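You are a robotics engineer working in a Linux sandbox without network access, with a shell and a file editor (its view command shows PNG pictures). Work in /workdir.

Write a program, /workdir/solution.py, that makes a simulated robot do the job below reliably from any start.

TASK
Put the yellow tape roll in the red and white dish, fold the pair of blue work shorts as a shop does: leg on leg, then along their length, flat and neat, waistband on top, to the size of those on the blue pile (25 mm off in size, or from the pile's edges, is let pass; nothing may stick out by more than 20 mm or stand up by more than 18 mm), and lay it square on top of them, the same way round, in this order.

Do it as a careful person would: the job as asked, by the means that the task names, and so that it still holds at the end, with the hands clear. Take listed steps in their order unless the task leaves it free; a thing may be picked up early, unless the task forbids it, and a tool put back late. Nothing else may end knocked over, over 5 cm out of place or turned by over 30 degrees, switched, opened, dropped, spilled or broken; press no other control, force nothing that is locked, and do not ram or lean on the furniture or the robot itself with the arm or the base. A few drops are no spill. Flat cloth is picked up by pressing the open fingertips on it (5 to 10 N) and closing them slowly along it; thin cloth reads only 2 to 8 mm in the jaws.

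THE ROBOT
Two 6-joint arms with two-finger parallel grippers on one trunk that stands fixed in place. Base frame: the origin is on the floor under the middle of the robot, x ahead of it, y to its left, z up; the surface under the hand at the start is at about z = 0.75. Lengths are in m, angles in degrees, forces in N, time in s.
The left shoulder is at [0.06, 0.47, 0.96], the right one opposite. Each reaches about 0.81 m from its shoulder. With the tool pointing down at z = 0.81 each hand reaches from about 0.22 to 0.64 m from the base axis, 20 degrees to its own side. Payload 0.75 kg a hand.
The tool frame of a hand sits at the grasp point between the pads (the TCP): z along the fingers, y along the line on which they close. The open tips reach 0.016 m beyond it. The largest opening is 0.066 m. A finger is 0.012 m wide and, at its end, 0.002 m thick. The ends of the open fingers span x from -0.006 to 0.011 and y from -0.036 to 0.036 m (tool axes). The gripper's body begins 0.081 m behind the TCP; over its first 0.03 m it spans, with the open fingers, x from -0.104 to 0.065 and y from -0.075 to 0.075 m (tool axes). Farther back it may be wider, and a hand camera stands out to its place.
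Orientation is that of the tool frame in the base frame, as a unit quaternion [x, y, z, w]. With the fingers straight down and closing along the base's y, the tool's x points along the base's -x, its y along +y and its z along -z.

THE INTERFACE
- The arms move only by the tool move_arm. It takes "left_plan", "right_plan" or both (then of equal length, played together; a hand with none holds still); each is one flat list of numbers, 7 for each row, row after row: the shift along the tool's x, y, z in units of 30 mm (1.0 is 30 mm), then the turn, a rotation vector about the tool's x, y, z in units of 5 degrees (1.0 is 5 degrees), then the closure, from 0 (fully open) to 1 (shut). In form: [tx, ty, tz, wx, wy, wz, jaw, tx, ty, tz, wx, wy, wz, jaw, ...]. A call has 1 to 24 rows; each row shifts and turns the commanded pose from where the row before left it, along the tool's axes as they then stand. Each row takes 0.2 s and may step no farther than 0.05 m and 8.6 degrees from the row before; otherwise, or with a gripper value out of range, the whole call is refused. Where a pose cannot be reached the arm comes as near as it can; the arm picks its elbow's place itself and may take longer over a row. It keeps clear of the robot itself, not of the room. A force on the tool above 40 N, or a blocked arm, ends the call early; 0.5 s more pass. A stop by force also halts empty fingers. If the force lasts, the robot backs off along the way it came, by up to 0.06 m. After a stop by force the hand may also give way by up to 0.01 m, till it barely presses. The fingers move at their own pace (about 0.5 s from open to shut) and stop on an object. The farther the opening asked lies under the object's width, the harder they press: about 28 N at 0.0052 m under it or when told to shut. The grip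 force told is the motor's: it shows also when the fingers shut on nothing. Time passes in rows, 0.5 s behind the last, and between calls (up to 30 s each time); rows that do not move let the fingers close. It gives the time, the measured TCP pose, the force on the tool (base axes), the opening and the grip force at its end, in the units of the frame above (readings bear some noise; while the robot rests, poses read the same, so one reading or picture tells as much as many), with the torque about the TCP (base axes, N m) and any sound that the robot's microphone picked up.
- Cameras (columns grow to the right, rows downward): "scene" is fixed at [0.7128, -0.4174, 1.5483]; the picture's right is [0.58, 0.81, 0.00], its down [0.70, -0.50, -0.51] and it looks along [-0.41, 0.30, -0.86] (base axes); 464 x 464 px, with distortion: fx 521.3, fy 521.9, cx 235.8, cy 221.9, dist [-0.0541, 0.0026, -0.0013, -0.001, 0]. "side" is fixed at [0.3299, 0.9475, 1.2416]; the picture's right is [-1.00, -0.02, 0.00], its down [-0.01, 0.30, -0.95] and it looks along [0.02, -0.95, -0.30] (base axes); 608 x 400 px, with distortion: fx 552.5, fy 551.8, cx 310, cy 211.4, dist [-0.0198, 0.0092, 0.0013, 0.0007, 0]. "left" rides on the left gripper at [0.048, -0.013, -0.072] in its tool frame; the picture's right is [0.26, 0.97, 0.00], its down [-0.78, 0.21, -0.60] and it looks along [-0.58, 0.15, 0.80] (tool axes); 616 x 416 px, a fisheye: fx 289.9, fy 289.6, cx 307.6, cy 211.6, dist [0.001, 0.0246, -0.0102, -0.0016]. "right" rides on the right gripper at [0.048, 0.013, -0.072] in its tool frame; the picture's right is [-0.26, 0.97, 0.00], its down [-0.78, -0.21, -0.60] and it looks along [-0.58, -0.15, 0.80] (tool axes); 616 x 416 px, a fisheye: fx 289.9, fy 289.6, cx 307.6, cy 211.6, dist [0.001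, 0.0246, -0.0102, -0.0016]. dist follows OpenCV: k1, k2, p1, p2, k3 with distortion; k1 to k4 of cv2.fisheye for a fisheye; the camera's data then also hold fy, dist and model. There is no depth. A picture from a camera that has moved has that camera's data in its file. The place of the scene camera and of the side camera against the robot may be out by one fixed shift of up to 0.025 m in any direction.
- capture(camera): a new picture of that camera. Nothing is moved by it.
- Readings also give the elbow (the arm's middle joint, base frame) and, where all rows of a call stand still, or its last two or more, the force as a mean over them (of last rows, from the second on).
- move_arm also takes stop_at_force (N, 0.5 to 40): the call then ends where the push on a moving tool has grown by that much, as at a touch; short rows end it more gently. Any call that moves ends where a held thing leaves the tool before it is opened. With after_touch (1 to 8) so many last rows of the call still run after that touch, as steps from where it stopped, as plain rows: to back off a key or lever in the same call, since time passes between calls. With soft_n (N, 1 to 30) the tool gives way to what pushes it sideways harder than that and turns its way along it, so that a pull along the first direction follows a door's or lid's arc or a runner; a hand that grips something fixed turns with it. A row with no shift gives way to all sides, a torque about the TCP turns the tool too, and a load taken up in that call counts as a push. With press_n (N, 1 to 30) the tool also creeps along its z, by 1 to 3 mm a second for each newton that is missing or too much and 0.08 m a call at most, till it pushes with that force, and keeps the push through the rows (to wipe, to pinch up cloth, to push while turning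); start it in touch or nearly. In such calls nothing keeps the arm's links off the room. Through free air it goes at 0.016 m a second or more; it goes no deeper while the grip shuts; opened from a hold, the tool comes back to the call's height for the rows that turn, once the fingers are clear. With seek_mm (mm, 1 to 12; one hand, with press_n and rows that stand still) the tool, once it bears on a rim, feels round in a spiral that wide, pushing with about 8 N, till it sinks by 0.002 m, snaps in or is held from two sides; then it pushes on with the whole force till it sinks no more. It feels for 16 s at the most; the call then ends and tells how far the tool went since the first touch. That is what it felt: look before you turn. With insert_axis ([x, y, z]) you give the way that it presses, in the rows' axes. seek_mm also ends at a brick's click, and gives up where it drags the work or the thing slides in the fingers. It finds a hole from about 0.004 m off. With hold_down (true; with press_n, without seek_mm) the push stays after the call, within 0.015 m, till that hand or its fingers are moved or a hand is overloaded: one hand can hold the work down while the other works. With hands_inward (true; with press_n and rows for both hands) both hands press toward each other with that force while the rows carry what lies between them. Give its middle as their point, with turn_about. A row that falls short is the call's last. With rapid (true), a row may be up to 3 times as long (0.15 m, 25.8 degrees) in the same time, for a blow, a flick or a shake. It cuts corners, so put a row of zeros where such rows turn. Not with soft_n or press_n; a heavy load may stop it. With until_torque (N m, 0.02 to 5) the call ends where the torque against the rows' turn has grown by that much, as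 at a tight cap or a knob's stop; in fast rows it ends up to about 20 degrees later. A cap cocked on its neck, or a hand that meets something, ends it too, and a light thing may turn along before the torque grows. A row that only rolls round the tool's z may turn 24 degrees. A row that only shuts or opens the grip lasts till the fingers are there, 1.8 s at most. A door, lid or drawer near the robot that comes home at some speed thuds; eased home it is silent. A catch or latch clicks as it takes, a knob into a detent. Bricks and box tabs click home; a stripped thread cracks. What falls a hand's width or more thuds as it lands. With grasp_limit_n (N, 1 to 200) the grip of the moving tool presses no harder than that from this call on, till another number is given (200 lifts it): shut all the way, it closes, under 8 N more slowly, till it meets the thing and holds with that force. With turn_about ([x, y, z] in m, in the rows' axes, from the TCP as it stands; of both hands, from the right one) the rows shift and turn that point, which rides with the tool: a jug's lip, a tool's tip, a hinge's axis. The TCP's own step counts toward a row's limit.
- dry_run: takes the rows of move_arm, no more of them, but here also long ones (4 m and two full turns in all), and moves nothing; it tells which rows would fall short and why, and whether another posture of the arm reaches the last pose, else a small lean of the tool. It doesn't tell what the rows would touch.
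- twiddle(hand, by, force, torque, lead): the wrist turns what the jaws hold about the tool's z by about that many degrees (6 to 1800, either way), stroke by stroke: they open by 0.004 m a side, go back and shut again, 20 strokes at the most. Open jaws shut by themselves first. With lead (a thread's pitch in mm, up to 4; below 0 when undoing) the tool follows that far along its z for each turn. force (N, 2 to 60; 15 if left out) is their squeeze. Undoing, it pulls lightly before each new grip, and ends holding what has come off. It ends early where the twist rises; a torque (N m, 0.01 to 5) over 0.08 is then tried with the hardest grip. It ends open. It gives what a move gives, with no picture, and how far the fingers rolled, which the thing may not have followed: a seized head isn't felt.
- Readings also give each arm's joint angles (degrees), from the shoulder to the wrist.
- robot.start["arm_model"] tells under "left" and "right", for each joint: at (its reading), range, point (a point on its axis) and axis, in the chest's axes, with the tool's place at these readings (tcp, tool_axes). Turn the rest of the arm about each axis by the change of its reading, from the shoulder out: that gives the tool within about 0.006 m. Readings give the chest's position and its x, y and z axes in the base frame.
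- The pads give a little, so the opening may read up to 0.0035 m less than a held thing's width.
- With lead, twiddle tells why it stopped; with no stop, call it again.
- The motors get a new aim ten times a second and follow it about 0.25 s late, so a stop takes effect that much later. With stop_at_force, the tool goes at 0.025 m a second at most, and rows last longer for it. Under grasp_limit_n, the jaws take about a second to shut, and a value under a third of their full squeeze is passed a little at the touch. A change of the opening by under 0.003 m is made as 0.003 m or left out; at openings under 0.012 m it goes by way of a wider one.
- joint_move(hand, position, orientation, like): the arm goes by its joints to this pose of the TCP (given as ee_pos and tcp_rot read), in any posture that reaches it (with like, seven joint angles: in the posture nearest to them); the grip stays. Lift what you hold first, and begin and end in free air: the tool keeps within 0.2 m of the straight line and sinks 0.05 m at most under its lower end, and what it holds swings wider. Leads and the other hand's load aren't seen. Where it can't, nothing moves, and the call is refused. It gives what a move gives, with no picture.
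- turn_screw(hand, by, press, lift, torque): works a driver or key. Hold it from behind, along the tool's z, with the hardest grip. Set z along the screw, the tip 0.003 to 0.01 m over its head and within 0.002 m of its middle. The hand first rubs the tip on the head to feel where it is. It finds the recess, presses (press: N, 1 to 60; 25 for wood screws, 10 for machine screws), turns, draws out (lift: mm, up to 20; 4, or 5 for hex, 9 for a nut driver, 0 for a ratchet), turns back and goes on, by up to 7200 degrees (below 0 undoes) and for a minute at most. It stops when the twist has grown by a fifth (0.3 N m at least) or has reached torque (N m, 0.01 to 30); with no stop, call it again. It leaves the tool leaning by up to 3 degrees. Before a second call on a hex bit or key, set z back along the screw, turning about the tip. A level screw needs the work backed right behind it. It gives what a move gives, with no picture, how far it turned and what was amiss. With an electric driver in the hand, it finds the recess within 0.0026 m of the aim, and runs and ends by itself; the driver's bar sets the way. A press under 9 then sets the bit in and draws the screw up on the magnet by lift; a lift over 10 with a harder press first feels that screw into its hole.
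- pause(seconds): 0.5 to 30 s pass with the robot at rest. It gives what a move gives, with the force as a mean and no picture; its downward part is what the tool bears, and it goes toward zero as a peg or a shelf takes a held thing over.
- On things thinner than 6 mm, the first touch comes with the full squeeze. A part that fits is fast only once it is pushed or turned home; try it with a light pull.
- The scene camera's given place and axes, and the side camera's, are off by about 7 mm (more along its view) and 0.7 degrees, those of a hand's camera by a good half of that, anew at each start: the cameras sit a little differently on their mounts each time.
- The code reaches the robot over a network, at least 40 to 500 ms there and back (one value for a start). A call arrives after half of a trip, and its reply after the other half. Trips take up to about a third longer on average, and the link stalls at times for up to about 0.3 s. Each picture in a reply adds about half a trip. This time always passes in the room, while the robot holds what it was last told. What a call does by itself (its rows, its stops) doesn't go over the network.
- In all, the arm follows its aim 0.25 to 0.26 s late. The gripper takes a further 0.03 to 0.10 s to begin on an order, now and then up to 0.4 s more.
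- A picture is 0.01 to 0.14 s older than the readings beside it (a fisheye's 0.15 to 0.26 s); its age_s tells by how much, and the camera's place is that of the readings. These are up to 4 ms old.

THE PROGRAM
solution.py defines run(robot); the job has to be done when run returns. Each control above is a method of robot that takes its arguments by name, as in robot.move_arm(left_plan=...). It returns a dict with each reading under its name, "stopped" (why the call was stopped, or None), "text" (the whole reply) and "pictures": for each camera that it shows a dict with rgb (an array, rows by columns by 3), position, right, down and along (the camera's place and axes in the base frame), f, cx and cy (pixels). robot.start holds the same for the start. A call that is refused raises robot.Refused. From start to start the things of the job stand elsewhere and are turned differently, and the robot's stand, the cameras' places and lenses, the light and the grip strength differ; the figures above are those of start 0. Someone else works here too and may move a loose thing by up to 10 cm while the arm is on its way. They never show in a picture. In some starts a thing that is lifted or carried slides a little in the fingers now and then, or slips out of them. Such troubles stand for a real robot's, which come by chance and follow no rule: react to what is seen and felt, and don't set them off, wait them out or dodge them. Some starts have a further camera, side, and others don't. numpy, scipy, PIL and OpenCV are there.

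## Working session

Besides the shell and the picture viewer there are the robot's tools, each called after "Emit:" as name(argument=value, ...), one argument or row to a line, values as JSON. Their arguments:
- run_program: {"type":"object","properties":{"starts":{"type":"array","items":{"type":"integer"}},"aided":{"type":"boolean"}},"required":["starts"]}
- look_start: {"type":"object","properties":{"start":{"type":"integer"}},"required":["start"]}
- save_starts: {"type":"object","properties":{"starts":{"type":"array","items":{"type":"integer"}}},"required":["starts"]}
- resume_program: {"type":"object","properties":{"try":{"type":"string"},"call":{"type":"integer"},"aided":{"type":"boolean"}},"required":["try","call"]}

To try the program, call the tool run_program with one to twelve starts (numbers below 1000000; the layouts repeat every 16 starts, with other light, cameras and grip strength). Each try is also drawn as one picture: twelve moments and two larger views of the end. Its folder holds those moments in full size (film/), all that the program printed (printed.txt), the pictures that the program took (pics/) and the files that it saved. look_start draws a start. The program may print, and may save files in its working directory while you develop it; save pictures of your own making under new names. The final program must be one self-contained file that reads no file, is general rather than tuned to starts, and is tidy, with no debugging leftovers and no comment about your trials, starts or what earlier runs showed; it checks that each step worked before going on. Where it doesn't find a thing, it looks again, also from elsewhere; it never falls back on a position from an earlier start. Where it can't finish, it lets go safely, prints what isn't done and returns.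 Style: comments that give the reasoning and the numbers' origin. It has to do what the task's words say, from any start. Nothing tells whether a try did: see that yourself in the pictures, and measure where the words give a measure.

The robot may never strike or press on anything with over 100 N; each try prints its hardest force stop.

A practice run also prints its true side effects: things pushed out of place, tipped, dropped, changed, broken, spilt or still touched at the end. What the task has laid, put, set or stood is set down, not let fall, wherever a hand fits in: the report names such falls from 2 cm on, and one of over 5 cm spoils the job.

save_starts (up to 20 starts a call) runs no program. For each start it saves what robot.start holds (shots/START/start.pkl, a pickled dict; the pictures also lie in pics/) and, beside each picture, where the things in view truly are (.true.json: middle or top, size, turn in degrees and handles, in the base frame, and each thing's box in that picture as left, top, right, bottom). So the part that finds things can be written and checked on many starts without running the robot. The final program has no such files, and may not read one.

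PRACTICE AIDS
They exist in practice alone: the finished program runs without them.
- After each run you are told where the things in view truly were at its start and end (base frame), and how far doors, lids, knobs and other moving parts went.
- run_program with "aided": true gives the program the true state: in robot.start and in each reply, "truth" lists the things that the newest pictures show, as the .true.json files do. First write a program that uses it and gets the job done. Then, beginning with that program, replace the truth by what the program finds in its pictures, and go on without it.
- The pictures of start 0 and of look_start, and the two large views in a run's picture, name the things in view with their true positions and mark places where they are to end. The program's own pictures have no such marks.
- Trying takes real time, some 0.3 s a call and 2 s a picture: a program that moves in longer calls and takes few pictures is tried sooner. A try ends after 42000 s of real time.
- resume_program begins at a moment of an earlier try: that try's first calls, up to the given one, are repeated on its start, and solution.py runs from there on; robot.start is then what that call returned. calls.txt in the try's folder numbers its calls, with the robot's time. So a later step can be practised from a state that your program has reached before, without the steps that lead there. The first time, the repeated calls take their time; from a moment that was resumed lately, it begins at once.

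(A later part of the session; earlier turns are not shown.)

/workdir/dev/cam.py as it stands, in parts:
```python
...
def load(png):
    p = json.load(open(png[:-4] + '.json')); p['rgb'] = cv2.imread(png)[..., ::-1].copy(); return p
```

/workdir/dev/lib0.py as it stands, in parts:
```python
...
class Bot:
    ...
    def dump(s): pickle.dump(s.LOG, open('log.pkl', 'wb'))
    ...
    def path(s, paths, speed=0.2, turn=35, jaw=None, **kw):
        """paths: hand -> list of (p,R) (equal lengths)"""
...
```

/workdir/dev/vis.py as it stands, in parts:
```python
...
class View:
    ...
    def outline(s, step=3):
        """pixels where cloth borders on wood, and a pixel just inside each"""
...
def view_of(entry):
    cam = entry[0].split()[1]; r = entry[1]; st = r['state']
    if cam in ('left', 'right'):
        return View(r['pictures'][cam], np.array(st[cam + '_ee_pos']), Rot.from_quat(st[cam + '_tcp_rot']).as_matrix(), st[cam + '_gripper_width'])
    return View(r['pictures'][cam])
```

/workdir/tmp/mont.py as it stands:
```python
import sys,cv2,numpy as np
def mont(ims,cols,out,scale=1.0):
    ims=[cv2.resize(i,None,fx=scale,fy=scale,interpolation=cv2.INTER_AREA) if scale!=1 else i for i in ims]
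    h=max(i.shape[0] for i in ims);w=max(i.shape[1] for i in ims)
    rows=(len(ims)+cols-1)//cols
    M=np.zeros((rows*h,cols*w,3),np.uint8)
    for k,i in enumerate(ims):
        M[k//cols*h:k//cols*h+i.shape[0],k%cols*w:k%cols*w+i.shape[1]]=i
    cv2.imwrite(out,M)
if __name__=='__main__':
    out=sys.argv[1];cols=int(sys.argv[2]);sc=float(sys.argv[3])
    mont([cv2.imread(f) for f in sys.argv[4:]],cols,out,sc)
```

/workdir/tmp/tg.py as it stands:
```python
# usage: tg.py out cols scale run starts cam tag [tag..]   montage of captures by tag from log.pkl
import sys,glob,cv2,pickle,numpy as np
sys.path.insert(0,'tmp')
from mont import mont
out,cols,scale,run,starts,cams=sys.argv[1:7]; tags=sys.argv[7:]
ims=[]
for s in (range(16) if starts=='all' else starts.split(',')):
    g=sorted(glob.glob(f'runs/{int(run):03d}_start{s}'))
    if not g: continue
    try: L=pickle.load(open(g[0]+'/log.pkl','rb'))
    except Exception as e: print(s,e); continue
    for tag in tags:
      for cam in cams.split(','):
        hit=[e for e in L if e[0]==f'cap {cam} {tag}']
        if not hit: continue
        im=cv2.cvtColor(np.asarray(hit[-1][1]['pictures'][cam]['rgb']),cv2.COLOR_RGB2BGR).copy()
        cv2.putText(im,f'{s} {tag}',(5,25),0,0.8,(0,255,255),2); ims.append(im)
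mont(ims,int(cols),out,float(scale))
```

View /workdir/tmp/a.png

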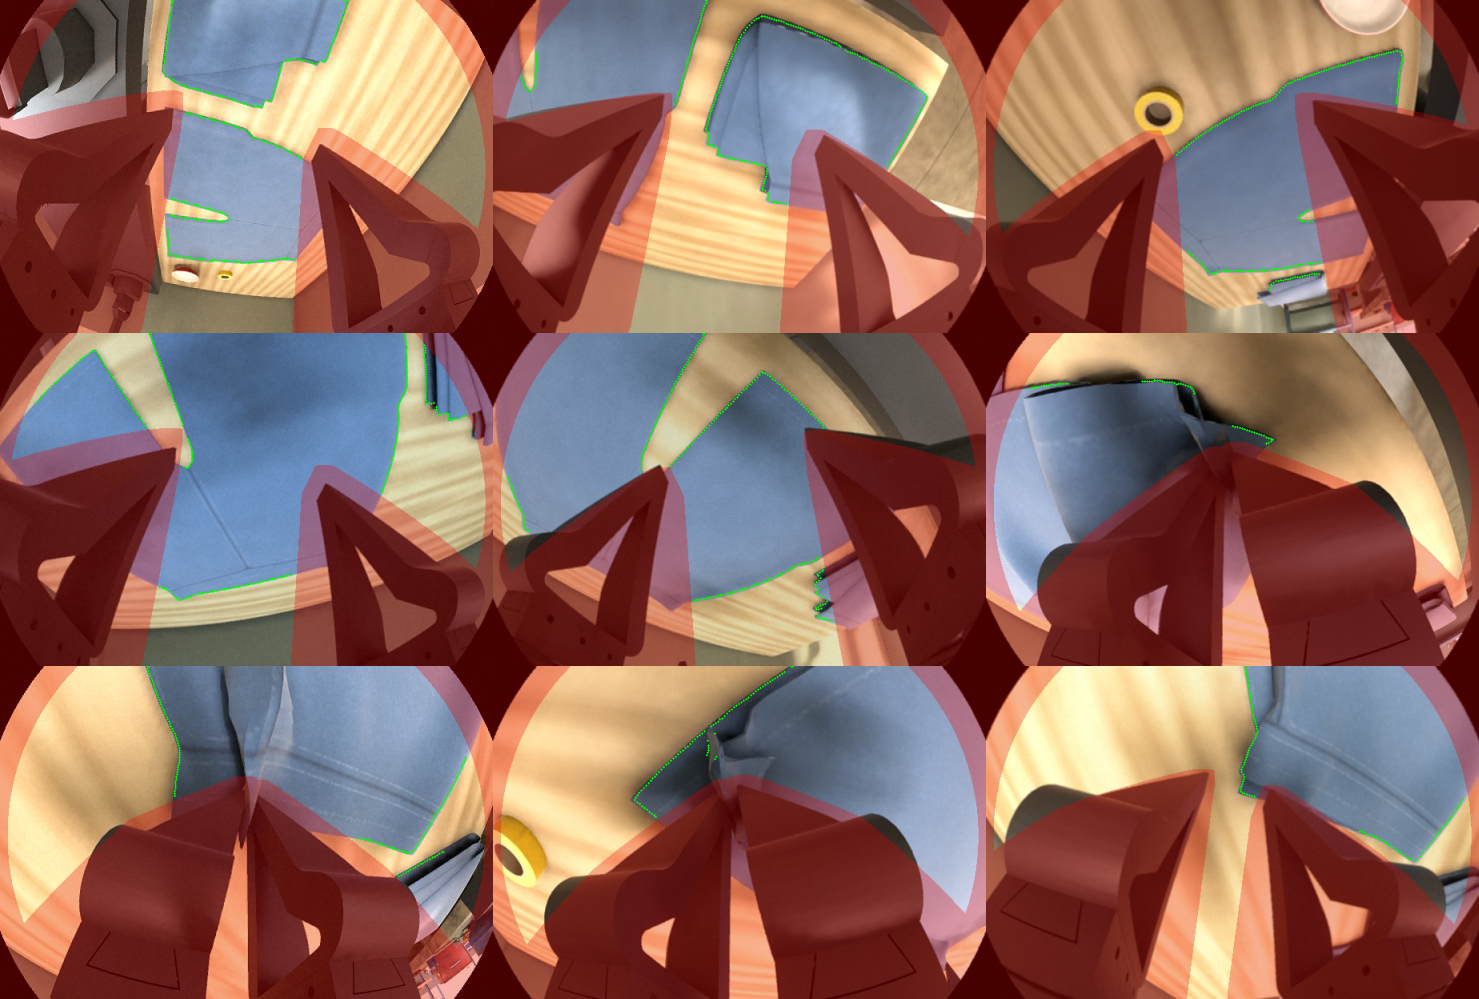

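```bash
cd /workdir; cat > tmp/cal.py <<'E'
import sys,pickle,glob,numpy as np,cv2
sys.path.insert(0,'dev'); from vis import *
np.set_printoptions(precision=1,suppress=True,linewidth=200)
half=[(0.185,0.0),(0.178,0.007),(0,0.035),(0,.317),(.16,.30),(.22,.283),(.28,.268),(.34,.247),(.40,.217),(.44,.196),(.48,.196),(.48,0)]
poly=np.array(half+[(u,-v) for u,v in half[-2:0:-1]])+[0.223,0.02]
def sdist(P,poly):
    a=poly; b=np.roll(poly,-1,0); e=b-a; t=np.clip(((P[:,None]-a)*e).sum(-1)/(e*e).sum(-1),0,1)
    D=P[:,None]-(a+t[...,None]*e); d=np.linalg.norm(D,axis=2); k=d.argmin(1); i=np.arange(len(P))
    return d[i,k]*np.sign(e[k,0]*D[i,k,1]-e[k,1]*D[i,k,0])
def hit(v,rays,x,z=0.753):
    Rr=Rot.from_rotvec(x[:3]).as_matrix(); c=v.tcp+Rr@(v.pos-v.tcp)+x[3:]; d=rays@Rr.T
    t=(z-c[2])/np.minimum(d[:,2],-0.05); return c[:2]+d[:,:2]*t[:,None], t, -d[:,2]
def fit(v):
    rays=v.rays(v.outline()[0]); rays=rays[rays[:,2]<-0.3]; x=np.zeros(6)
    for gate,sc in ((0.08,0.02),(0.03,0.006),(0.012,0.003),(0.008,0.002)):
        P,t,s=hit(v,rays,x); keep=(np.abs(sdist(P,poly))<gate*(1+t))&(P[:,1]<0.35+gate*0.3)
        if keep.sum()<30: return None
        w=1/(0.5+t[keep]/s[keep])
        def res(x): return np.r_[sdist(hit(v,rays[keep],x)[0],poly)*w/sc, x[:3]/0.1, x[3:]/0.01]
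        r=least_squares(res,x,loss='soft_l1',x_scale=[.01]*3+[.003]*3); x=r.x
    return x,keep.sum(),np.sqrt(np.mean(sdist(hit(v,rays[keep],x)[0],poly)**2)),hit(v,rays[keep],x)[0],np.sqrt(np.diag(np.linalg.inv(r.jac.T@r.jac)))
if __name__=='__main__':
  OUT=[]
  for d in sorted(glob.glob('runs/013_start*')):
    L=pickle.load(open(d+'/log.pkl','rb'))
    for cam in ('left','right'):
        for e in L:
            if e[0].startswith('cap '+cam):
                v=view_of(e); f=fit(v)
                if f is None: continue
                x,n,rms,P,sd=f; OUT.append((d,cam,int(e[0].split()[-1]),x,n,rms,P,sd,v.tcp,v.R,e[1]['state'][cam+'_joint angles']))
  pickle.dump(OUT,open('tmp/cal.pkl','wb'))
  for o in OUT:
    if o[0][-2:] in ('t1','t3') and o[4]>90: print(o[0][-2:],o[1],'%2d'%o[2],'n%3d rms%.1f'%(o[4],o[5]*1000),'base',np.degrees(o[3][:3]),'tool',np.degrees(o[9].T@o[3][:3]),'dp',o[3][3:]*1000,'sd',np.degrees(o[7][:3]),o[7][3:]*1000)
E
time python tmp/cal.py
```

```text
t1 left  0 n163 rms4.5 base [-1.4 -3.5  1.6] tool [-3.6 -1.4 -1.5] dp [-88.8 -50.6 -96. ] sd [0.2 0.2 0.3] [3.  0.9 3.3]
t1 left  1 n207 rms0.0 base [53.3 -1.8  3.7] tool [-53.2  -2.   -4.1] dp [  -1.1 -107.2 -373.4] sd [157.7   6.1   7.4] [ 10.1  91.6 182.8]
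t1 left  3 n103 rms6.3 base [ 2.4 -2.6  4.9] tool [-2.8  2.4 -4.9] dp [-153.1   21.4   -5.9] sd [0.6 0.2 0.4] [4.2 4.1 9.4]
t1 left  4 n272 rms0.0 base [15.9 -3.6  3.3] tool [-15.9  -3.6  -3.3] dp [  -1.   -32.8 -309.8] sd [25.8  7.3  7.1] [10.1 29.5 15.8]
t1 left  5 n212 rms4.0 base [ 2.3 -1.4 -2.6] tool [-1.4  2.3  2.6] dp [ 1.5  3.2 -3.2] sd [0.2 0.3 0.2] [2.5 1.5 1.5]
t1 left  6 n196 rms3.6 base [ 2.5 -2.4 -2.3] tool [-3.5  0.1  2.3] dp [-7.2  1.9 -0.1] sd [0.3 0.3 0.1] [3.3 2.1 1.3]
t1 left  7 n116 rms3.4 base [ 4.5 -6.4 -2.1] tool [-4.5 -6.4  2.2] dp [-60.   -7.5   5.1] sd [0.4 0.7 0.2] [9.3 2.6 2.8]
t1 left  8 n297 rms4.4 base [ 2.  -2.3 -4.2] tool [-2.2  2.   4.2] dp [ 0.6  3.1 -3.7] sd [0.1 0.2 0.1] [1.1 0.8 1.3]
t1 left  9 n216 rms2.1 base [ 1.6 -2.7 -4.1] tool [-2.8 -1.5  4.1] dp [-1.9  4.9 -3.5] sd [0.2 0.1 0.1] [0.7 1.2 0.9]
t1 left 10 n182 rms2.1 base [ 3.  -1.2 -2.4] tool [-1.1  2.9  2.6] dp [ 0.1  0.2 -3.5] sd [0.1 0.3 0.2] [2.3 0.6 1. ]
t1 left 11 n102 rms1.8 base [ 1.1 -4.9 -1.9] tool [-3.3 -3.7  2.2] dp [-27.9  10.7  -0.9] sd [1.  0.5 0.2] [4.3 4.4 3.8]
t1 left 12 n230 rms3.2 base [ 3.7 -4.5 -4.1] tool [-5.7 -1.5  4.1] dp [-11.1  -9.6  -6.4] sd [0.2 0.2 0.2] [1.2 1.1 0.5]
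t1 left 14 n218 rms4.4 base [ 3.3  0.4 -3.8] tool [2.  3.3 3.1] dp [6.  5.8 2.1] sd [0.1 0.2 0.2] [2.  0.5 1.9]
t1 left 15 n170 rms4.1 base [-1.4 -3.8  1.2] tool [-3.9 -1.4 -1.1] dp [-76.  -40.7 -91.4] sd [0.2 0.2 0.2] [2.4 0.5 2.7]
t1 right  0 n207 rms4.5 base [ 4.5 -1.2  4.6] tool [ 1.2 -4.4 -4.6] dp [-0.4  4.4 -2.7] sd [0.3 0.2 0.2] [2.5 1.  3.9]
t1 right  1 n110 rms3.1 base [ 2.8 -4.5  1.6] tool [-2.8 -4.5 -1.5] dp [-84.2   2.6  17.2] sd [0.8 0.8 0.2] [5.3 4.3 5.4]
t1 right  3 n165 rms4.0 base [ 5.  -1.5  3. ] tool [ 1.5 -5.  -2.9] dp [ -6.    6.1 -14.9] sd [0.2 0.2 0.3] [3.3 0.4 2.9]
t1 right  5 n217 rms4.1 base [ 3.9 -0.   5.2] tool [ 0.1 -3.9 -5.2] dp [0.4 8.3 5.3] sd [0.2 0.3 0.2] [2.6 1.4 1.4]
t1 right  6 n184 rms3.0 base [ 2.7 -1.1  5. ] tool [-1.1 -2.7 -5. ] dp [-8.8 16.8  8.2] sd [0.3 0.3 0.2] [2.7 2.  1.3]
t1 right  7 n107 rms1.7 base [4.5 0.  5.2] tool [-3.7  2.6 -5.2] dp [-0.2  5.6  7.8] sd [0.6 1.1 0.2] [8.9 5.1 3.4]
t1 right  8 n331 rms3.7 base [ 4.3 -0.   3.5] tool [ 0.1 -4.3 -3.6] dp [-5.8  8.5  2. ] sd [0.1 0.2 0.1] [1.1 0.6 1.3]
t1 right  9 n233 rms2.2 base [ 4.8 -0.3  3.4] tool [-3.9 -2.7 -3.4] dp [-7.5  5.5  0.9] sd [0.2 0.1 0.1] [0.7 1.1 1.1]
t1 right 10 n206 rms2.0 base [ 3.8 -0.5  4.2] tool [ 0.4 -4.  -4. ] dp [ 6.3  6.1 -0.3] sd [0.1 0.3 0.1] [2.4 0.5 1.1]
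t1 right 11 n111 rms2.6 base [ 3.3 -4.1  3.4] tool [-0.9 -5.2 -3.3] dp [-26.7   1.6  13. ] sd [0.4 0.6 0.2] [4.9 1.9 3. ]
t1 right 12 n128 rms0.7 base [6.3 1.2 3.2] tool [-4.5  4.5 -3.3] dp [-0.1 -2.2  1. ] sd [1.  1.3 0.7] [7.4 5.8 2.3]
t1 right 13 n189 rms3.4 base [4.8 0.8 3.5] tool [-3.7 -3.2 -3.5] dp [-10.3   4.3  -5.4] sd [0.2 0.3 0.2] [0.7 0.6 1.5]
t1 right 14 n132 rms1.9 base [1.8 0.3 3.3] tool [-2.2 -1.8 -2.6] dp [13.9 13.1 22.3] sd [0.8 0.8 0.6] [8.2 7.  2.6]
t3 left  0 n158 rms4.1 base [-0.9 -1.4  4.7] tool [-1.5 -1.  -4.7] dp [-81.9 -49.1 -79.4] sd [0.2 0.2 0.3] [3.3 1.  2.7]
t3 left  1 n210 rms0.0 base [54.3 -1.7  3.6] tool [-54.3  -1.7  -4.3] dp [  -1.1 -106.7 -372.8] sd [162.3   6.1   7.4] [ 10.1  91.8 190.5]
t3 left  3 n122 rms5.0 base [ 3.4  3.  -0.7] tool [3.  3.4 0.6] dp [ 1.9 10.4 23.9] sd [0.3 0.3 0.6] [8.2 2.8 5.3]
t3 left  4 n236 rms0.0 base [17.8 -3.4  3.2] tool [-17.8  -3.5  -3.2] dp [  -1.   -30.3 -309.9] sd [28.2  7.2  7. ] [10.1 31.7 18. ]
t3 left  5 n206 rms3.4 base [ 3.2 -0.1  1.1] tool [-0.1  3.2 -1.1] dp [ 0.8  0.2 -4.1] sd [0.2 0.3 0.1] [2.5 1.5 1.5]
t3 left  6 n202 rms3.0 base [ 3.3 -1.3  1.3] tool [-3.2  1.4 -1.2] dp [-6.1  0.9 -0.5] sd [0.3 0.3 0.1] [2.8 2.  1.2]
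t3 left  7 n 99 rms3.7 base [-7.   7.4  7.3] tool [ 7.1  7.3 -7.4] dp [-45.1  90.7 -30.7] sd [1.4 1.5 0.3] [7.5 9.2 9.5]
t3 left  8 n294 rms3.6 base [ 3.2 -0.7 -0.4] tool [-0.7  3.2  0.4] dp [ 2.8  2.8 -4.7] sd [0.1 0.1 0.1] [0.8 0.6 1. ]
t3 left  9 n239 rms2.3 base [ 2.8 -1.3 -0.5] tool [-3.1  0.3  0.4] dp [ 3.7  6.5 -3.2] sd [0.3 0.1 0.1] [0.7 1.4 1. ]
t3 left 10 n168 rms1.5 base [ 4.  -0.1  1.6] tool [-0.2  4.  -1.5] dp [-3.4 -4.8 -0.1] sd [0.1 0.3 0.2] [2.4 0.7 1.1]
t3 left 11 n 98 rms1.2 base [ 0.  -3.5  1.4] tool [-1.9 -3.  -1.3] dp [-22.7  15.8  -4.7] sd [1.1 0.5 0.2] [3.6 4.6 3.8]
t3 left 12 n208 rms2.9 base [ 4.9 -3.2  0.1] tool [-5.8  0.1 -0.2] dp [-6.2 -5.2 -5.2] sd [0.2 0.2 0.3] [1.5 1.1 0.5]
t3 left 14 n247 rms4.5 base [ 2.5  2.7 -0.6] tool [ 2.7  2.5 -0.7] dp [-0.9 -1.  -4.8] sd [0.2 0.2 0.1] [2.  0.5 2.2]
t3 left 15 n168 rms3.6 base [-0.6 -1.7  4.2] tool [-1.8 -0.7 -4.2] dp [-68.5 -40.4 -76.9] sd [0.2 0.2 0.2] [2.5 0.6 2.3]
t3 right  0 n155 rms3.5 base [-6.1 -5.5 -2. ] tool [5.5 6.1 2.1] dp [-82.1 -14.1  10.1] sd [0.2 0.2 0.3] [3.3 0.9 2.7]
t3 right  5 n219 rms3.4 base [-4.7 -4.   0.7] tool [ 4.1  4.7 -0.7] dp [2.1 2.6 0.5] sd [0.2 0.3 0.1] [2.4 1.5 1.6]
t3 right  6 n195 rms2.9 base [-4.8 -5.4  0.5] tool [ 7.3 -0.4 -0.5] dp [-9.3  7.8  1.9] sd [0.3 0.3 0.1] [2.6 2.1 1.2]
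t3 right  7 n106 rms1.6 base [-4.  -4.4  0.9] tool [ 0.8 -5.9 -0.9] dp [5.1 8.  4. ] sd [0.5 1.2 0.2] [10.1  4.5  3.2]
t3 right  8 n288 rms4.0 base [-4.2 -5.   4.1] tool [ 5.1  4.2 -4. ] dp [ 1.5 -0.8 -0.1] sd [0.1 0.2 0.1] [1.1 0.6 1.3]
t3 right  9 n215 rms2.1 base [-3.5 -5.5  3.9] tool [ 5.8 -3.1 -3.8] dp [-1.   1.2 -1.2] sd [0.3 0.1 0.1] [0.7 1.4 1.2]
t3 right 10 n203 rms1.8 base [-6.3 -3.   1.7] tool [ 3.   6.2 -2. ] dp [4.1 7.3 1.1] sd [0.1 0.3 0.2] [2.6 0.6 1.1]
t3 right 12 n130 rms1.5 base [ 0.3 -1.   1.9] tool [-0.8 -0.7 -1.9] dp [ 19.8 -10.7  -4.5] sd [1.7 2.1 1. ] [11.3  8.4  2.6]
t3 right 13 n220 rms3.6 base [-1.4 -7.3  1.5] tool [ 6.5 -3.7 -1.4] dp [-9.7  7.1 -8.9] sd [0.1 0.2 0.2] [0.6 0.6 1.1]
t3 right 14 n155 rms2.1 base [-4.8 -4.3  1.6] tool [ 3.2  4.4 -3.8] dp [4.2 9.2 0.3] sd [0.5 0.4 0.4] [4.  4.4 1.6]
real	0m22.570s
user	0m22.068s
sys	0m0.290s
```

```bash
cd /workdir; cat > tmp/cal2.py <<'E'
import sys,pickle,numpy as np,cv2
sys.path.insert(0,'tmp'); from cal import *
OUT=pickle.load(open('tmp/cal.pkl','rb'))
im=np.full((1100,1400,3),255,np.uint8)
px=lambda P: np.round(np.c_[(0.36-P[:,1])*2000,(0.74-P[:,0])*2000]).astype(int)
cv2.polylines(im,[px(poly)],True,(0,0,255),1)
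for o in OUT:
    if o[2] in (5,8,9,10) and np.abs(o[3][3:]).max()<0.012:
        for p in px(o[6]): cv2.circle(im,tuple(p),1,(255,0,0) if o[1]=='left' else (0,150,0),-1)
cv2.imwrite('tmp/a.png',im)
E
python tmp/cal2.py
```

```text
(no output)
```

View /workdir/tmp/a.png

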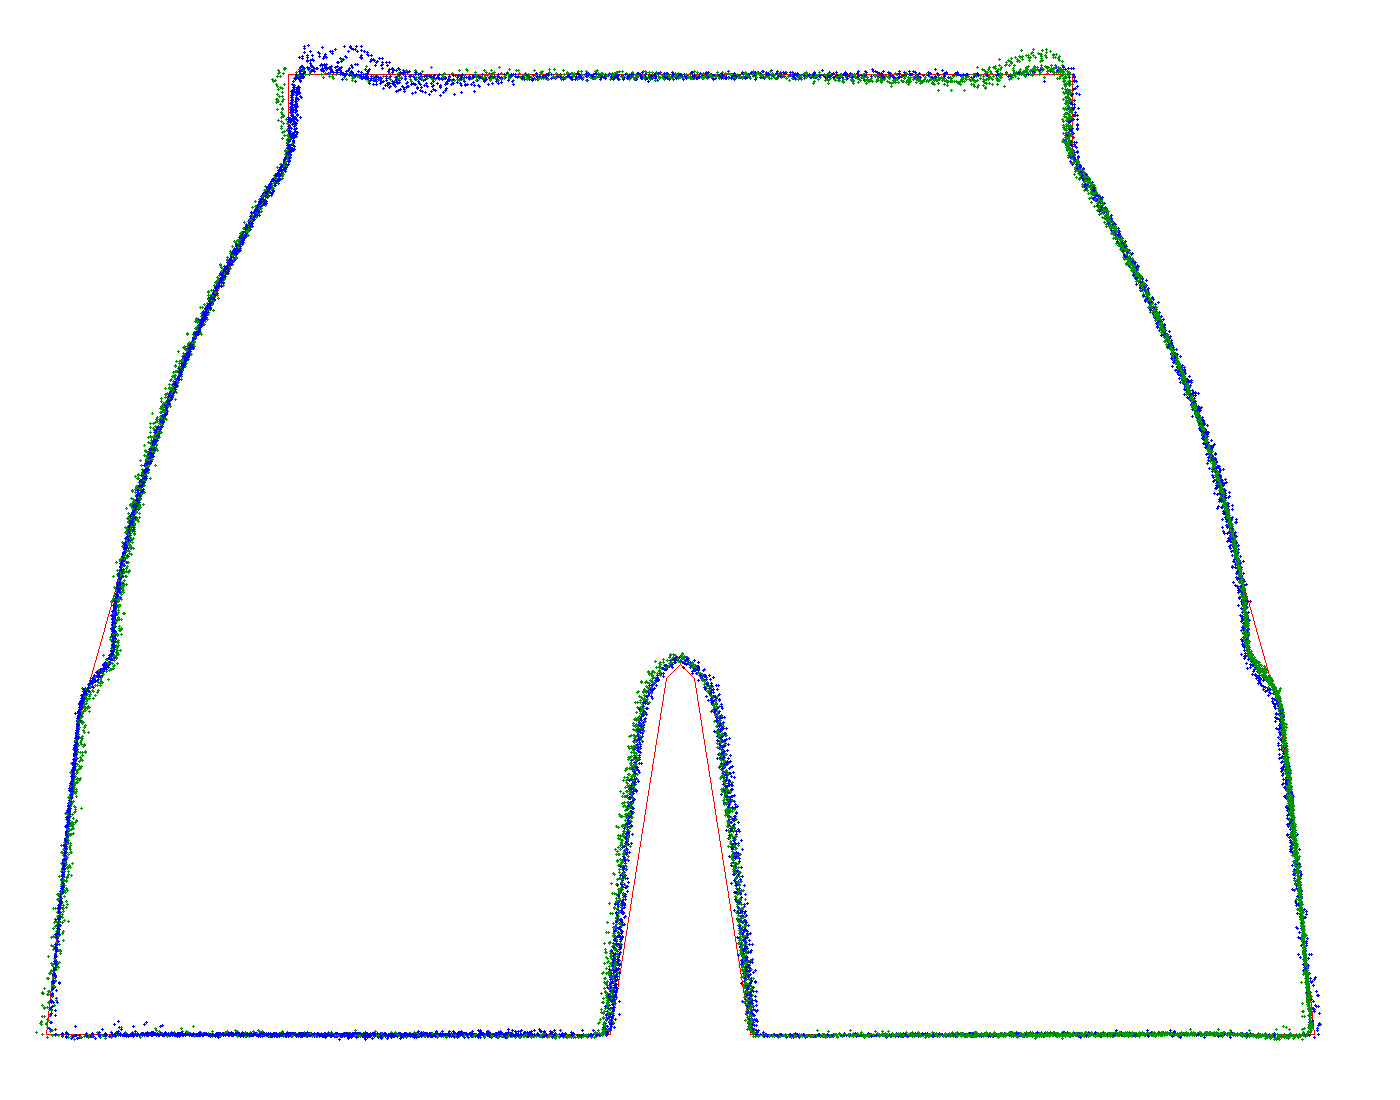

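```bash
cd /workdir; python - <<'E'
import re
s=open('tmp/cal.py').read()
s=re.sub(r'half=.*','half=[(0.188,0.0),(0.181,0.010),(0.165,0.018),(0,0.036),(0,.317),(.168,.299),(.188,.283),(.215,.283),(.28,.268),(.34,.247),(.40,.217),(.44,.195),(.48,.194),(.48,0)]',s,1)
s=s.replace("x[3:]/0.01]","x[3:]/0.004]").replace("def res(x): return np.r_[sdist(hit(v,rays[keep],x)[0],poly)*w/sc,","def res(x):\n            r=sdist(hit(v,rays[keep],x)[0],poly)*w/sc\n            return np.r_[0.5*r/(1+r*r)**0.25,").replace("loss='soft_l1',","")
s=s.replace("&(P[:,1]<0.35+gate*0.3)","&(P[:,1]<0.345+gate*0.3)")
open('tmp/cal.py','w').write(s)
E
python tmp/cal.py | cut -c1-150; python - <<'E'
import pickle
print(pickle.load(open('/workdir/shots/1/start.pkl','rb'))['arm_model']['left'])
E
```

```text
t1 left  0 n171 rms4.1 base [ 3.   0.5 -3.4] tool [0.6 3.  3.3] dp [-1.2  7.3 -1. ] sd [0.2 0.3 0.3] [3.5 1.1 3.5]
t1 left  3 n107 rms7.2 base [ 3.4  1.  -4.6] tool [1.1 3.4 4.5] dp [-0.7  3.9 -0.7] sd [0.3 0.5 0.4] [3.7 2.2 3.7]
t1 left  5 n213 rms1.8 base [ 2.4 -1.5 -2.5] tool [-1.5  2.4  2.5] dp [ 0.6  1.8 -3.1] sd [0.2 0.3 0.3] [2.7 1.6 1.6]
t1 left  6 n196 rms2.4 base [ 2.5 -2.4 -2.6] tool [-3.4  0.1  2.6] dp [-5.4  1.9 -1.2] sd [0.4 0.3 0.2] [2.9 2.7 1.6]
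t1 left  7 n117 rms1.9 base [ 2.9 -1.4 -2.4] tool [-2.9 -1.4  2.4] dp [-2.1 -0.5 -3.3] sd [0.3 0.4 0.3] [3.2 2.3 2. ]
t1 left  8 n302 rms2.2 base [ 1.9 -2.3 -4.1] tool [-2.3  1.9  4.1] dp [ 0.3  3.3 -5. ] sd [0.2 0.3 0.1] [1.4 0.8 1.2]
t1 left  9 n216 rms1.7 base [ 1.9 -3.  -4.2] tool [-3.2 -1.5  4.2] dp [-3.   3.4 -4.3] sd [0.4 0.2 0.2] [1.2 1.9 1.4]
t1 left 10 n182 rms1.4 base [ 3.2 -1.3 -2.3] tool [-1.2  3.1  2.5] dp [-0.3 -1.  -2.6] sd [0.2 0.4 0.2] [2.7 1.1 1.6]
t1 left 11 n102 rms2.1 base [ 2.6 -1.8 -2.6] tool [-3.  -0.2  2.8] dp [-3.1  0.2 -2.3] sd [0.7 0.6 0.5] [3.7 3.2 2.6]
t1 left 12 n228 rms3.0 base [ 1.6 -3.1 -4.2] tool [-3.2 -1.6  4.1] dp [-2.6  1.3 -4.5] sd [0.3 0.2 0.3] [1.6 1.5 0.7]
t1 left 14 n237 rms4.1 base [ 3.1 -0.1 -3.4] tool [1.4 3.2 3.1] dp [-0.4  4.7 -2.9] sd [0.2 0.3 0.2] [2.5 0.9 2.5]
t1 left 15 n175 rms3.5 base [ 3.  -0.1 -3.3] tool [0.  3.1 3.2] dp [-1.2  7.  -0.5] sd [0.2 0.3 0.3] [3.3 1.  3.4]
t1 right  0 n207 rms1.8 base [ 4.3 -1.2  4.6] tool [ 1.2 -4.3 -4.6] dp [-0.   5.2 -1.5] sd [0.2 0.3 0.2] [2.5 1.  2.7]
t1 right  1 n110 rms1.3 base [ 4.3 -0.8  4.4] tool [-4.3 -0.8 -4.4] dp [-0.6  4.3 -2. ] sd [0.4 0.5 0.4] [3.5 2.1 3.1]
t1 right  3 n167 rms2.1 base [ 4.  -1.4  3.4] tool [ 1.4 -4.  -3.4] dp [ 1.4  6.3 -3.5] sd [0.2 0.3 0.3] [2.6 0.7 2.5]
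t1 right  5 n217 rms1.9 base [ 4.3 -0.2  5. ] tool [ 0.3 -4.3 -5. ] dp [-2.5  5.6  0.9] sd [0.2 0.3 0.3] [2.7 1.5 1.6]
t1 right  6 n183 rms2.9 base [ 4.5 -1.   5.1] tool [-2.4 -3.9 -5.1] dp [-5.8  4.4  1.1] sd [0.4 0.3 0.3] [2.9 2.7 1.8]
t1 right  7 n107 rms1.3 base [5.3 0.  5.1] tool [-4.4  3.  -5.1] dp [-1.3 -0.7  3.4] sd [0.5 0.5 0.3] [3.8 3.5 2.3]
t1 right  8 n331 rms1.7 base [4.5 0.2 3.5] tool [-0.2 -4.5 -3.5] dp [-5.   8.   0.3] sd [0.2 0.2 0.1] [1.4 0.7 1.2]
t1 right  9 n233 rms1.8 base [ 5.1 -0.5  3.5] tool [-4.1 -3.  -3.5] dp [-7.9  4.1 -1.4] sd [0.4 0.2 0.2] [1.1 1.8 1.7]
t1 right 10 n206 rms1.9 base [ 3.6 -1.2  4. ] tool [ 1.1 -3.8 -3.8] dp [0.7 6.1 1.8] sd [0.2 0.4 0.2] [2.8 0.9 1.6]
t1 right 11 n111 rms1.5 base [ 4.5 -2.1  4.5] tool [-3.  -4.1 -4.3] dp [-3.8  1.8  0. ] sd [0.6 0.5 0.4] [3.4 2.7 2.8]
t1 right 12 n128 rms0.6 base [6.  1.1 3.2] tool [-4.3  4.2 -3.3] dp [-0.2 -0.2  1.5] sd [0.6 0.7 0.4] [3.9 3.5 1.8]
t1 right 13 n189 rms0.9 base [3.8 2.6 3.9] tool [-4.4 -1.3 -3.9] dp [-4.6  6.4  5.4] sd [0.2 0.3 0.3] [1.1 0.8 1.7]
t1 right 14 n132 rms2.4 base [ 4.4 -1.5  2.6] tool [-0.4 -4.5 -2.8] dp [-1.6 -1.8  8.4] sd [0.5 0.4 0.4] [3.8 3.7 2.7]
t3 left  0 n162 rms2.2 base [2.8 2.  0.3] tool [ 2.   2.8 -0.4] dp [-1.2 -0.9 -0.4] sd [0.2 0.3 0.3] [3.4 1.2 3.4]
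t3 left  3 n132 rms3.8 base [ 2.3  2.6 -0.3] tool [2.6 2.3 0.2] dp [-1.4 -1.5  1.5] sd [0.2 0.3 0.4] [3.6 2.  3.4]
t3 left  5 n206 rms1.2 base [ 3.4 -0.1  1.1] tool [-0.1  3.4 -1.1] dp [ 0.6 -1.3 -3.8] sd [0.2 0.3 0.2] [2.6 1.6 1.5]
t3 left  6 n202 rms1.5 base [ 3.1 -1.2  1.1] tool [-3.1  1.4 -1. ] dp [-3.7  1.4 -1.7] sd [0.4 0.3 0.2] [2.7 2.6 1.6]
t3 left  7 n106 rms1.0 base [ 3.7 -0.1  1.3] tool [-3.7 -0.1 -1.3] dp [ 0.8  0.4 -1.5] sd [0.3 0.4 0.3] [3.2 2.4 2.1]
t3 left  8 n294 rms1.4 base [ 3.3 -0.7 -0.4] tool [-0.7  3.3  0.4] dp [ 3.1  1.7 -3.9] sd [0.1 0.2 0.1] [1.3 0.8 1. ]
t3 left  9 n236 rms1.2 base [ 3.2 -1.6 -0.5] tool [-3.6  0.2  0.5] dp [ 2.4  4.  -3.2] sd [0.4 0.2 0.2] [1.1 2.1 1.4]
t3 left 10 n168 rms1.3 base [3.9 0.3 1.5] tool [ 0.2  4.  -1.3] dp [-0.5 -5.3 -0.9] sd [0.2 0.4 0.3] [3.  1.2 1.7]
t3 left 11 n 98 rms1.6 base [ 2.7 -0.5  1.1] tool [-2.7  0.9 -1. ] dp [-2.   1.2 -1. ] sd [0.7 0.6 0.4] [3.6 3.3 2.7]
t3 left 12 n206 rms2.8 base [ 3.1 -2.  -0.5] tool [-3.7  0.1  0.4] dp [ 3.   3.3 -3.3] sd [0.3 0.3 0.3] [1.9 1.6 0.7]
t3 left 14 n247 rms2.3 base [ 2.7  2.7 -0.6] tool [ 2.7  2.7 -0.7] dp [-0.2 -1.7 -2.3] sd [0.2 0.3 0.2] [2.4 0.9 2.5]
t3 left 15 n172 rms1.9 base [3.2 1.5 0.3] tool [ 1.5  3.2 -0.4] dp [-0.8 -0.2 -0.6] sd [0.2 0.3 0.3] [3.3 1.  3.2]
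t3 right  0 n156 rms2.0 base [-5.8 -3.   1.7] tool [ 3.   5.8 -1.7] dp [-0.9 -4.2 -0.3] sd [0.2 0.3 0.4] [3.3 1.2 3. ]
t3 right  3 n 91 rms2.8 base [-6.  -2.1  4.5] tool [ 2.1  6.  -4.5] dp [-1.8 -0.5 -0. ] sd [0.4 0.4 0.5] [2.8 1.2 3.9]
t3 right  5 n219 rms1.5 base [-4.6 -4.2  0.7] tool [ 4.2  4.6 -0.7] dp [ 0.4  2.1 -1.1] sd [0.2 0.3 0.2] [2.5 1.7 1.7]
t3 right  6 n195 rms1.7 base [-4.  -5.2  0.7] tool [ 6.6 -0.8 -0.7] dp [-6.1  2.4 -1.4] sd [0.4 0.3 0.2] [2.7 2.7 1.6]
t3 right  7 n106 rms0.8 base [-3.1 -4.9  0.9] tool [-0.3 -5.8 -0.9] dp [-0.5  0.9  0.8] sd [0.5 0.5 0.3] [3.8 3.5 2.5]
t3 right  8 n288 rms1.3 base [-4.2 -5.   4. ] tool [ 5.1  4.2 -3.9] dp [ 1.3 -0.4 -0.6] sd [0.1 0.2 0.1] [1.4 0.7 1.3]
t3 right  9 n215 rms1.7 base [-3.5 -5.8  3.9] tool [ 6.  -3.3 -3.8] dp [-2.   1.5 -2.6] sd [0.4 0.2 0.2] [1.2 2.  1.7]
t3 right 10 n203 rms1.6 base [-6.3 -3.4  1.4] tool [ 3.4  6.3 -1.8] dp [0.2 7.1 2. ] sd [0.2 0.4 0.2] [2.9 1.  1.6]
t3 right 12 n130 rms0.6 base [-1.9 -4.6  3.8] tool [-1.1 -5.  -3.6] dp [ 0.5  0.2 -1.4] sd [0.6 0.6 0.4] [3.6 3.4 1.5]
t3 right 13 n220 rms1.1 base [-2.  -5.7  2.5] tool [ 5.7 -2.2 -2.4] dp [-4.5  8.6 -0.7] sd [0.2 0.3 0.3] [1.  0.6 1.5]
t3 right 14 n155 rms1.9 base [-3.9 -4.8  1.3] tool [ 3.6  3.5 -3.8] dp [ 1.2  1.3 -1.8] sd [0.4 0.4 0.4] [3.5 3.6 1.8]
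{'at': [58.71, 52.86, 0.0, 25.5, 0.02, 102.59, 58.62], 'range': [[-175.0, 175.0], [-104.0, 70.0], [0.0, 0.0], [2.0, 178.0], [-175.0, 175.0], [-105.0, 126.0], [-175.0, 175.0]], 'point': [[0.06, 0.47, -0.0481], [0.06, 0.47, 0.0], [0.06, 0.47, 0.0], [0.2029, 0.2349, 0.1337], [0.3046, 0.0675, 0.174], [0.3555, -0.0162, 0.1942], [0.3545, -0.0147, 0.0895]], 'axis': [[0.0, 0.0, -1.0], [0.8546, 0.5193, 0.0], [0.0, 0.0, 0.0], [0.8546, 0.5193, 0.0], [-0.5086, 0.837, -0.2018], [0.8546, 0.5193, -0.0003], [0.0088, -0.014, 0.9999]], 'slides': [False, False, False, False, False, False, False], 'tcp': [0.3538, -0.0134, -0.0055], 'tool_axes': [[-1.0, 0.0008, 0.0081], [0.0009, 0.9999, 0.014], [-0.0081, 0.014, -0.9999]]}<stdin>:3: DeprecationWarning: 'count' is passed as positional argument
```

```bash
cd /workdir
python tmp/tg.py tmp/a.png 4 0.62 10 0,1,2,3,4,5,8,10 right slid pinched;  python tmp/tg.py tmp/b.png 4 0.8 10 all scene pivoted; grep -H "truth slid" runs/010_start*/dbg.txt | cut -c10-150; cat runs/010_start10/dbg.txt | cut -c1-170 | tail -8
```

```text
start0/dbg.txt:   truth slid [[0.214, 0.111, 0.752], [0.223, -0.298, 0.754], [0.703, -0.179, 0.755], [0.684, 0.215, 0.759]] top 0.79 neck [0.
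start1/dbg.txt:   truth slid [[0.203, 0.104, 0.753], [0.223, -0.298, 0.754], [0.703, -0.179, 0.755], [0.679, 0.215, 0.759]] top 0.787 neck [0
start10/dbg.txt:   truth slid [[0.197, 0.105, 0.753], [0.223, -0.298, 0.754], [0.703, -0.179, 0.755], [0.678, 0.215, 0.759]] top 0.785 neck [
start11/dbg.txt:   truth slid [[0.207, 0.109, 0.752], [0.223, -0.298, 0.754], [0.703, -0.179, 0.755], [0.683, 0.216, 0.759]] top 0.79 neck [0
start2/dbg.txt:   truth slid [[0.201, 0.104, 0.754], [0.223, -0.298, 0.754], [0.703, -0.179, 0.755], [0.68, 0.215, 0.759]] top 0.786 neck [0.
start3/dbg.txt:   truth slid [[0.206, 0.109, 0.753], [0.223, -0.298, 0.754], [0.703, -0.179, 0.755], [0.681, 0.215, 0.76]] top 0.788 neck [0.
start4/dbg.txt:   truth slid [[0.212, 0.115, 0.752], [0.223, -0.298, 0.754], [0.703, -0.179, 0.755], [0.683, 0.215, 0.759]] top 0.786 neck [0
start5/dbg.txt:   truth slid [[0.213, 0.127, 0.755], [0.223, -0.297, 0.754], [0.703, -0.179, 0.755], [0.682, 0.216, 0.759]] top 0.798 neck [0
start6/dbg.txt:   truth slid [[0.21, 0.11, 0.752], [0.223, -0.298, 0.754], [0.703, -0.179, 0.755], [0.68, 0.215, 0.759]] top 0.789 neck [0.70
start7/dbg.txt:   truth slid [[0.206, 0.109, 0.752], [0.223, -0.298, 0.754], [0.703, -0.179, 0.755], [0.679, 0.215, 0.759]] top 0.786 neck [0
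start8/dbg.txt:   truth slid [[0.206, 0.11, 0.753], [0.223, -0.298, 0.754], [0.703, -0.179, 0.755], [0.683, 0.216, 0.76]] top 0.788 neck [0.7
start9/dbg.txt:   truth slid [[0.201, 0.106, 0.754], [0.223, -0.298, 0.754], [0.703, -0.179, 0.755], [0.68, 0.215, 0.759]] top 0.791 neck [0.
scoop in t=14.7(190) left p=[0.6648 0.1924 0.7852] dcmd=[ 5  8 13] z=[ 0.37 -0.68 -0.64] F=[-18.7, 8.4, 11.0] w=0.0659 g=0
   truth scoop in [[0.197, 0.105, 0.753], [0.223, -0.298, 0.754], [0.703, -0.179, 0.755], [0.677, 0.213, 0.762]] top 0.785 neck [0.702, 0.02, 0.752]
scoop shut t=16.9(259) left p=[0.66   0.1851 0.7812] dcmd=[ 0  1 -1] z=[ 0.36 -0.67 -0.65] F=[6.2, -2.0, 0.2] w=0.0026 g=34
   truth scooped [[0.197, 0.111, 0.753], [0.223, -0.298, 0.754], [0.703, -0.179, 0.755], [0.669, 0.201, 0.784]] top 0.785 neck [0.702, 0.02, 0.752]
pressed0 t=20.7(384) right p=[0.2341 0.1014 0.7809] dcmd=[5 3 9] z=[ 0.03  0.02 -1.  ] F=[1.2, 4.9, 3.0] w=0.0461 g=0
shut t=22.1(430) right p=[0.2337 0.1001 0.7764] dcmd=[4 2 4] z=[ 0.03  0.01 -1.  ] F=[-1.0, -5.2, 2.2] w=0.0000 g=26
   truth pinched [[0.197, 0.111, 0.753], [0.223, -0.298, 0.754], [0.703, -0.179, 0.755], [0.668, 0.201, 0.783]] top 0.785 neck [0.702, 0.02, 0.752]
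   truth end [[0.202, 0.087, 0.752], [0.223, -0.298, 0.754], [0.703, -0.179, 0.755], [0.675, 0.216, 0.756]] top 0.786 neck [0.702, 0.02, 0.752]
```

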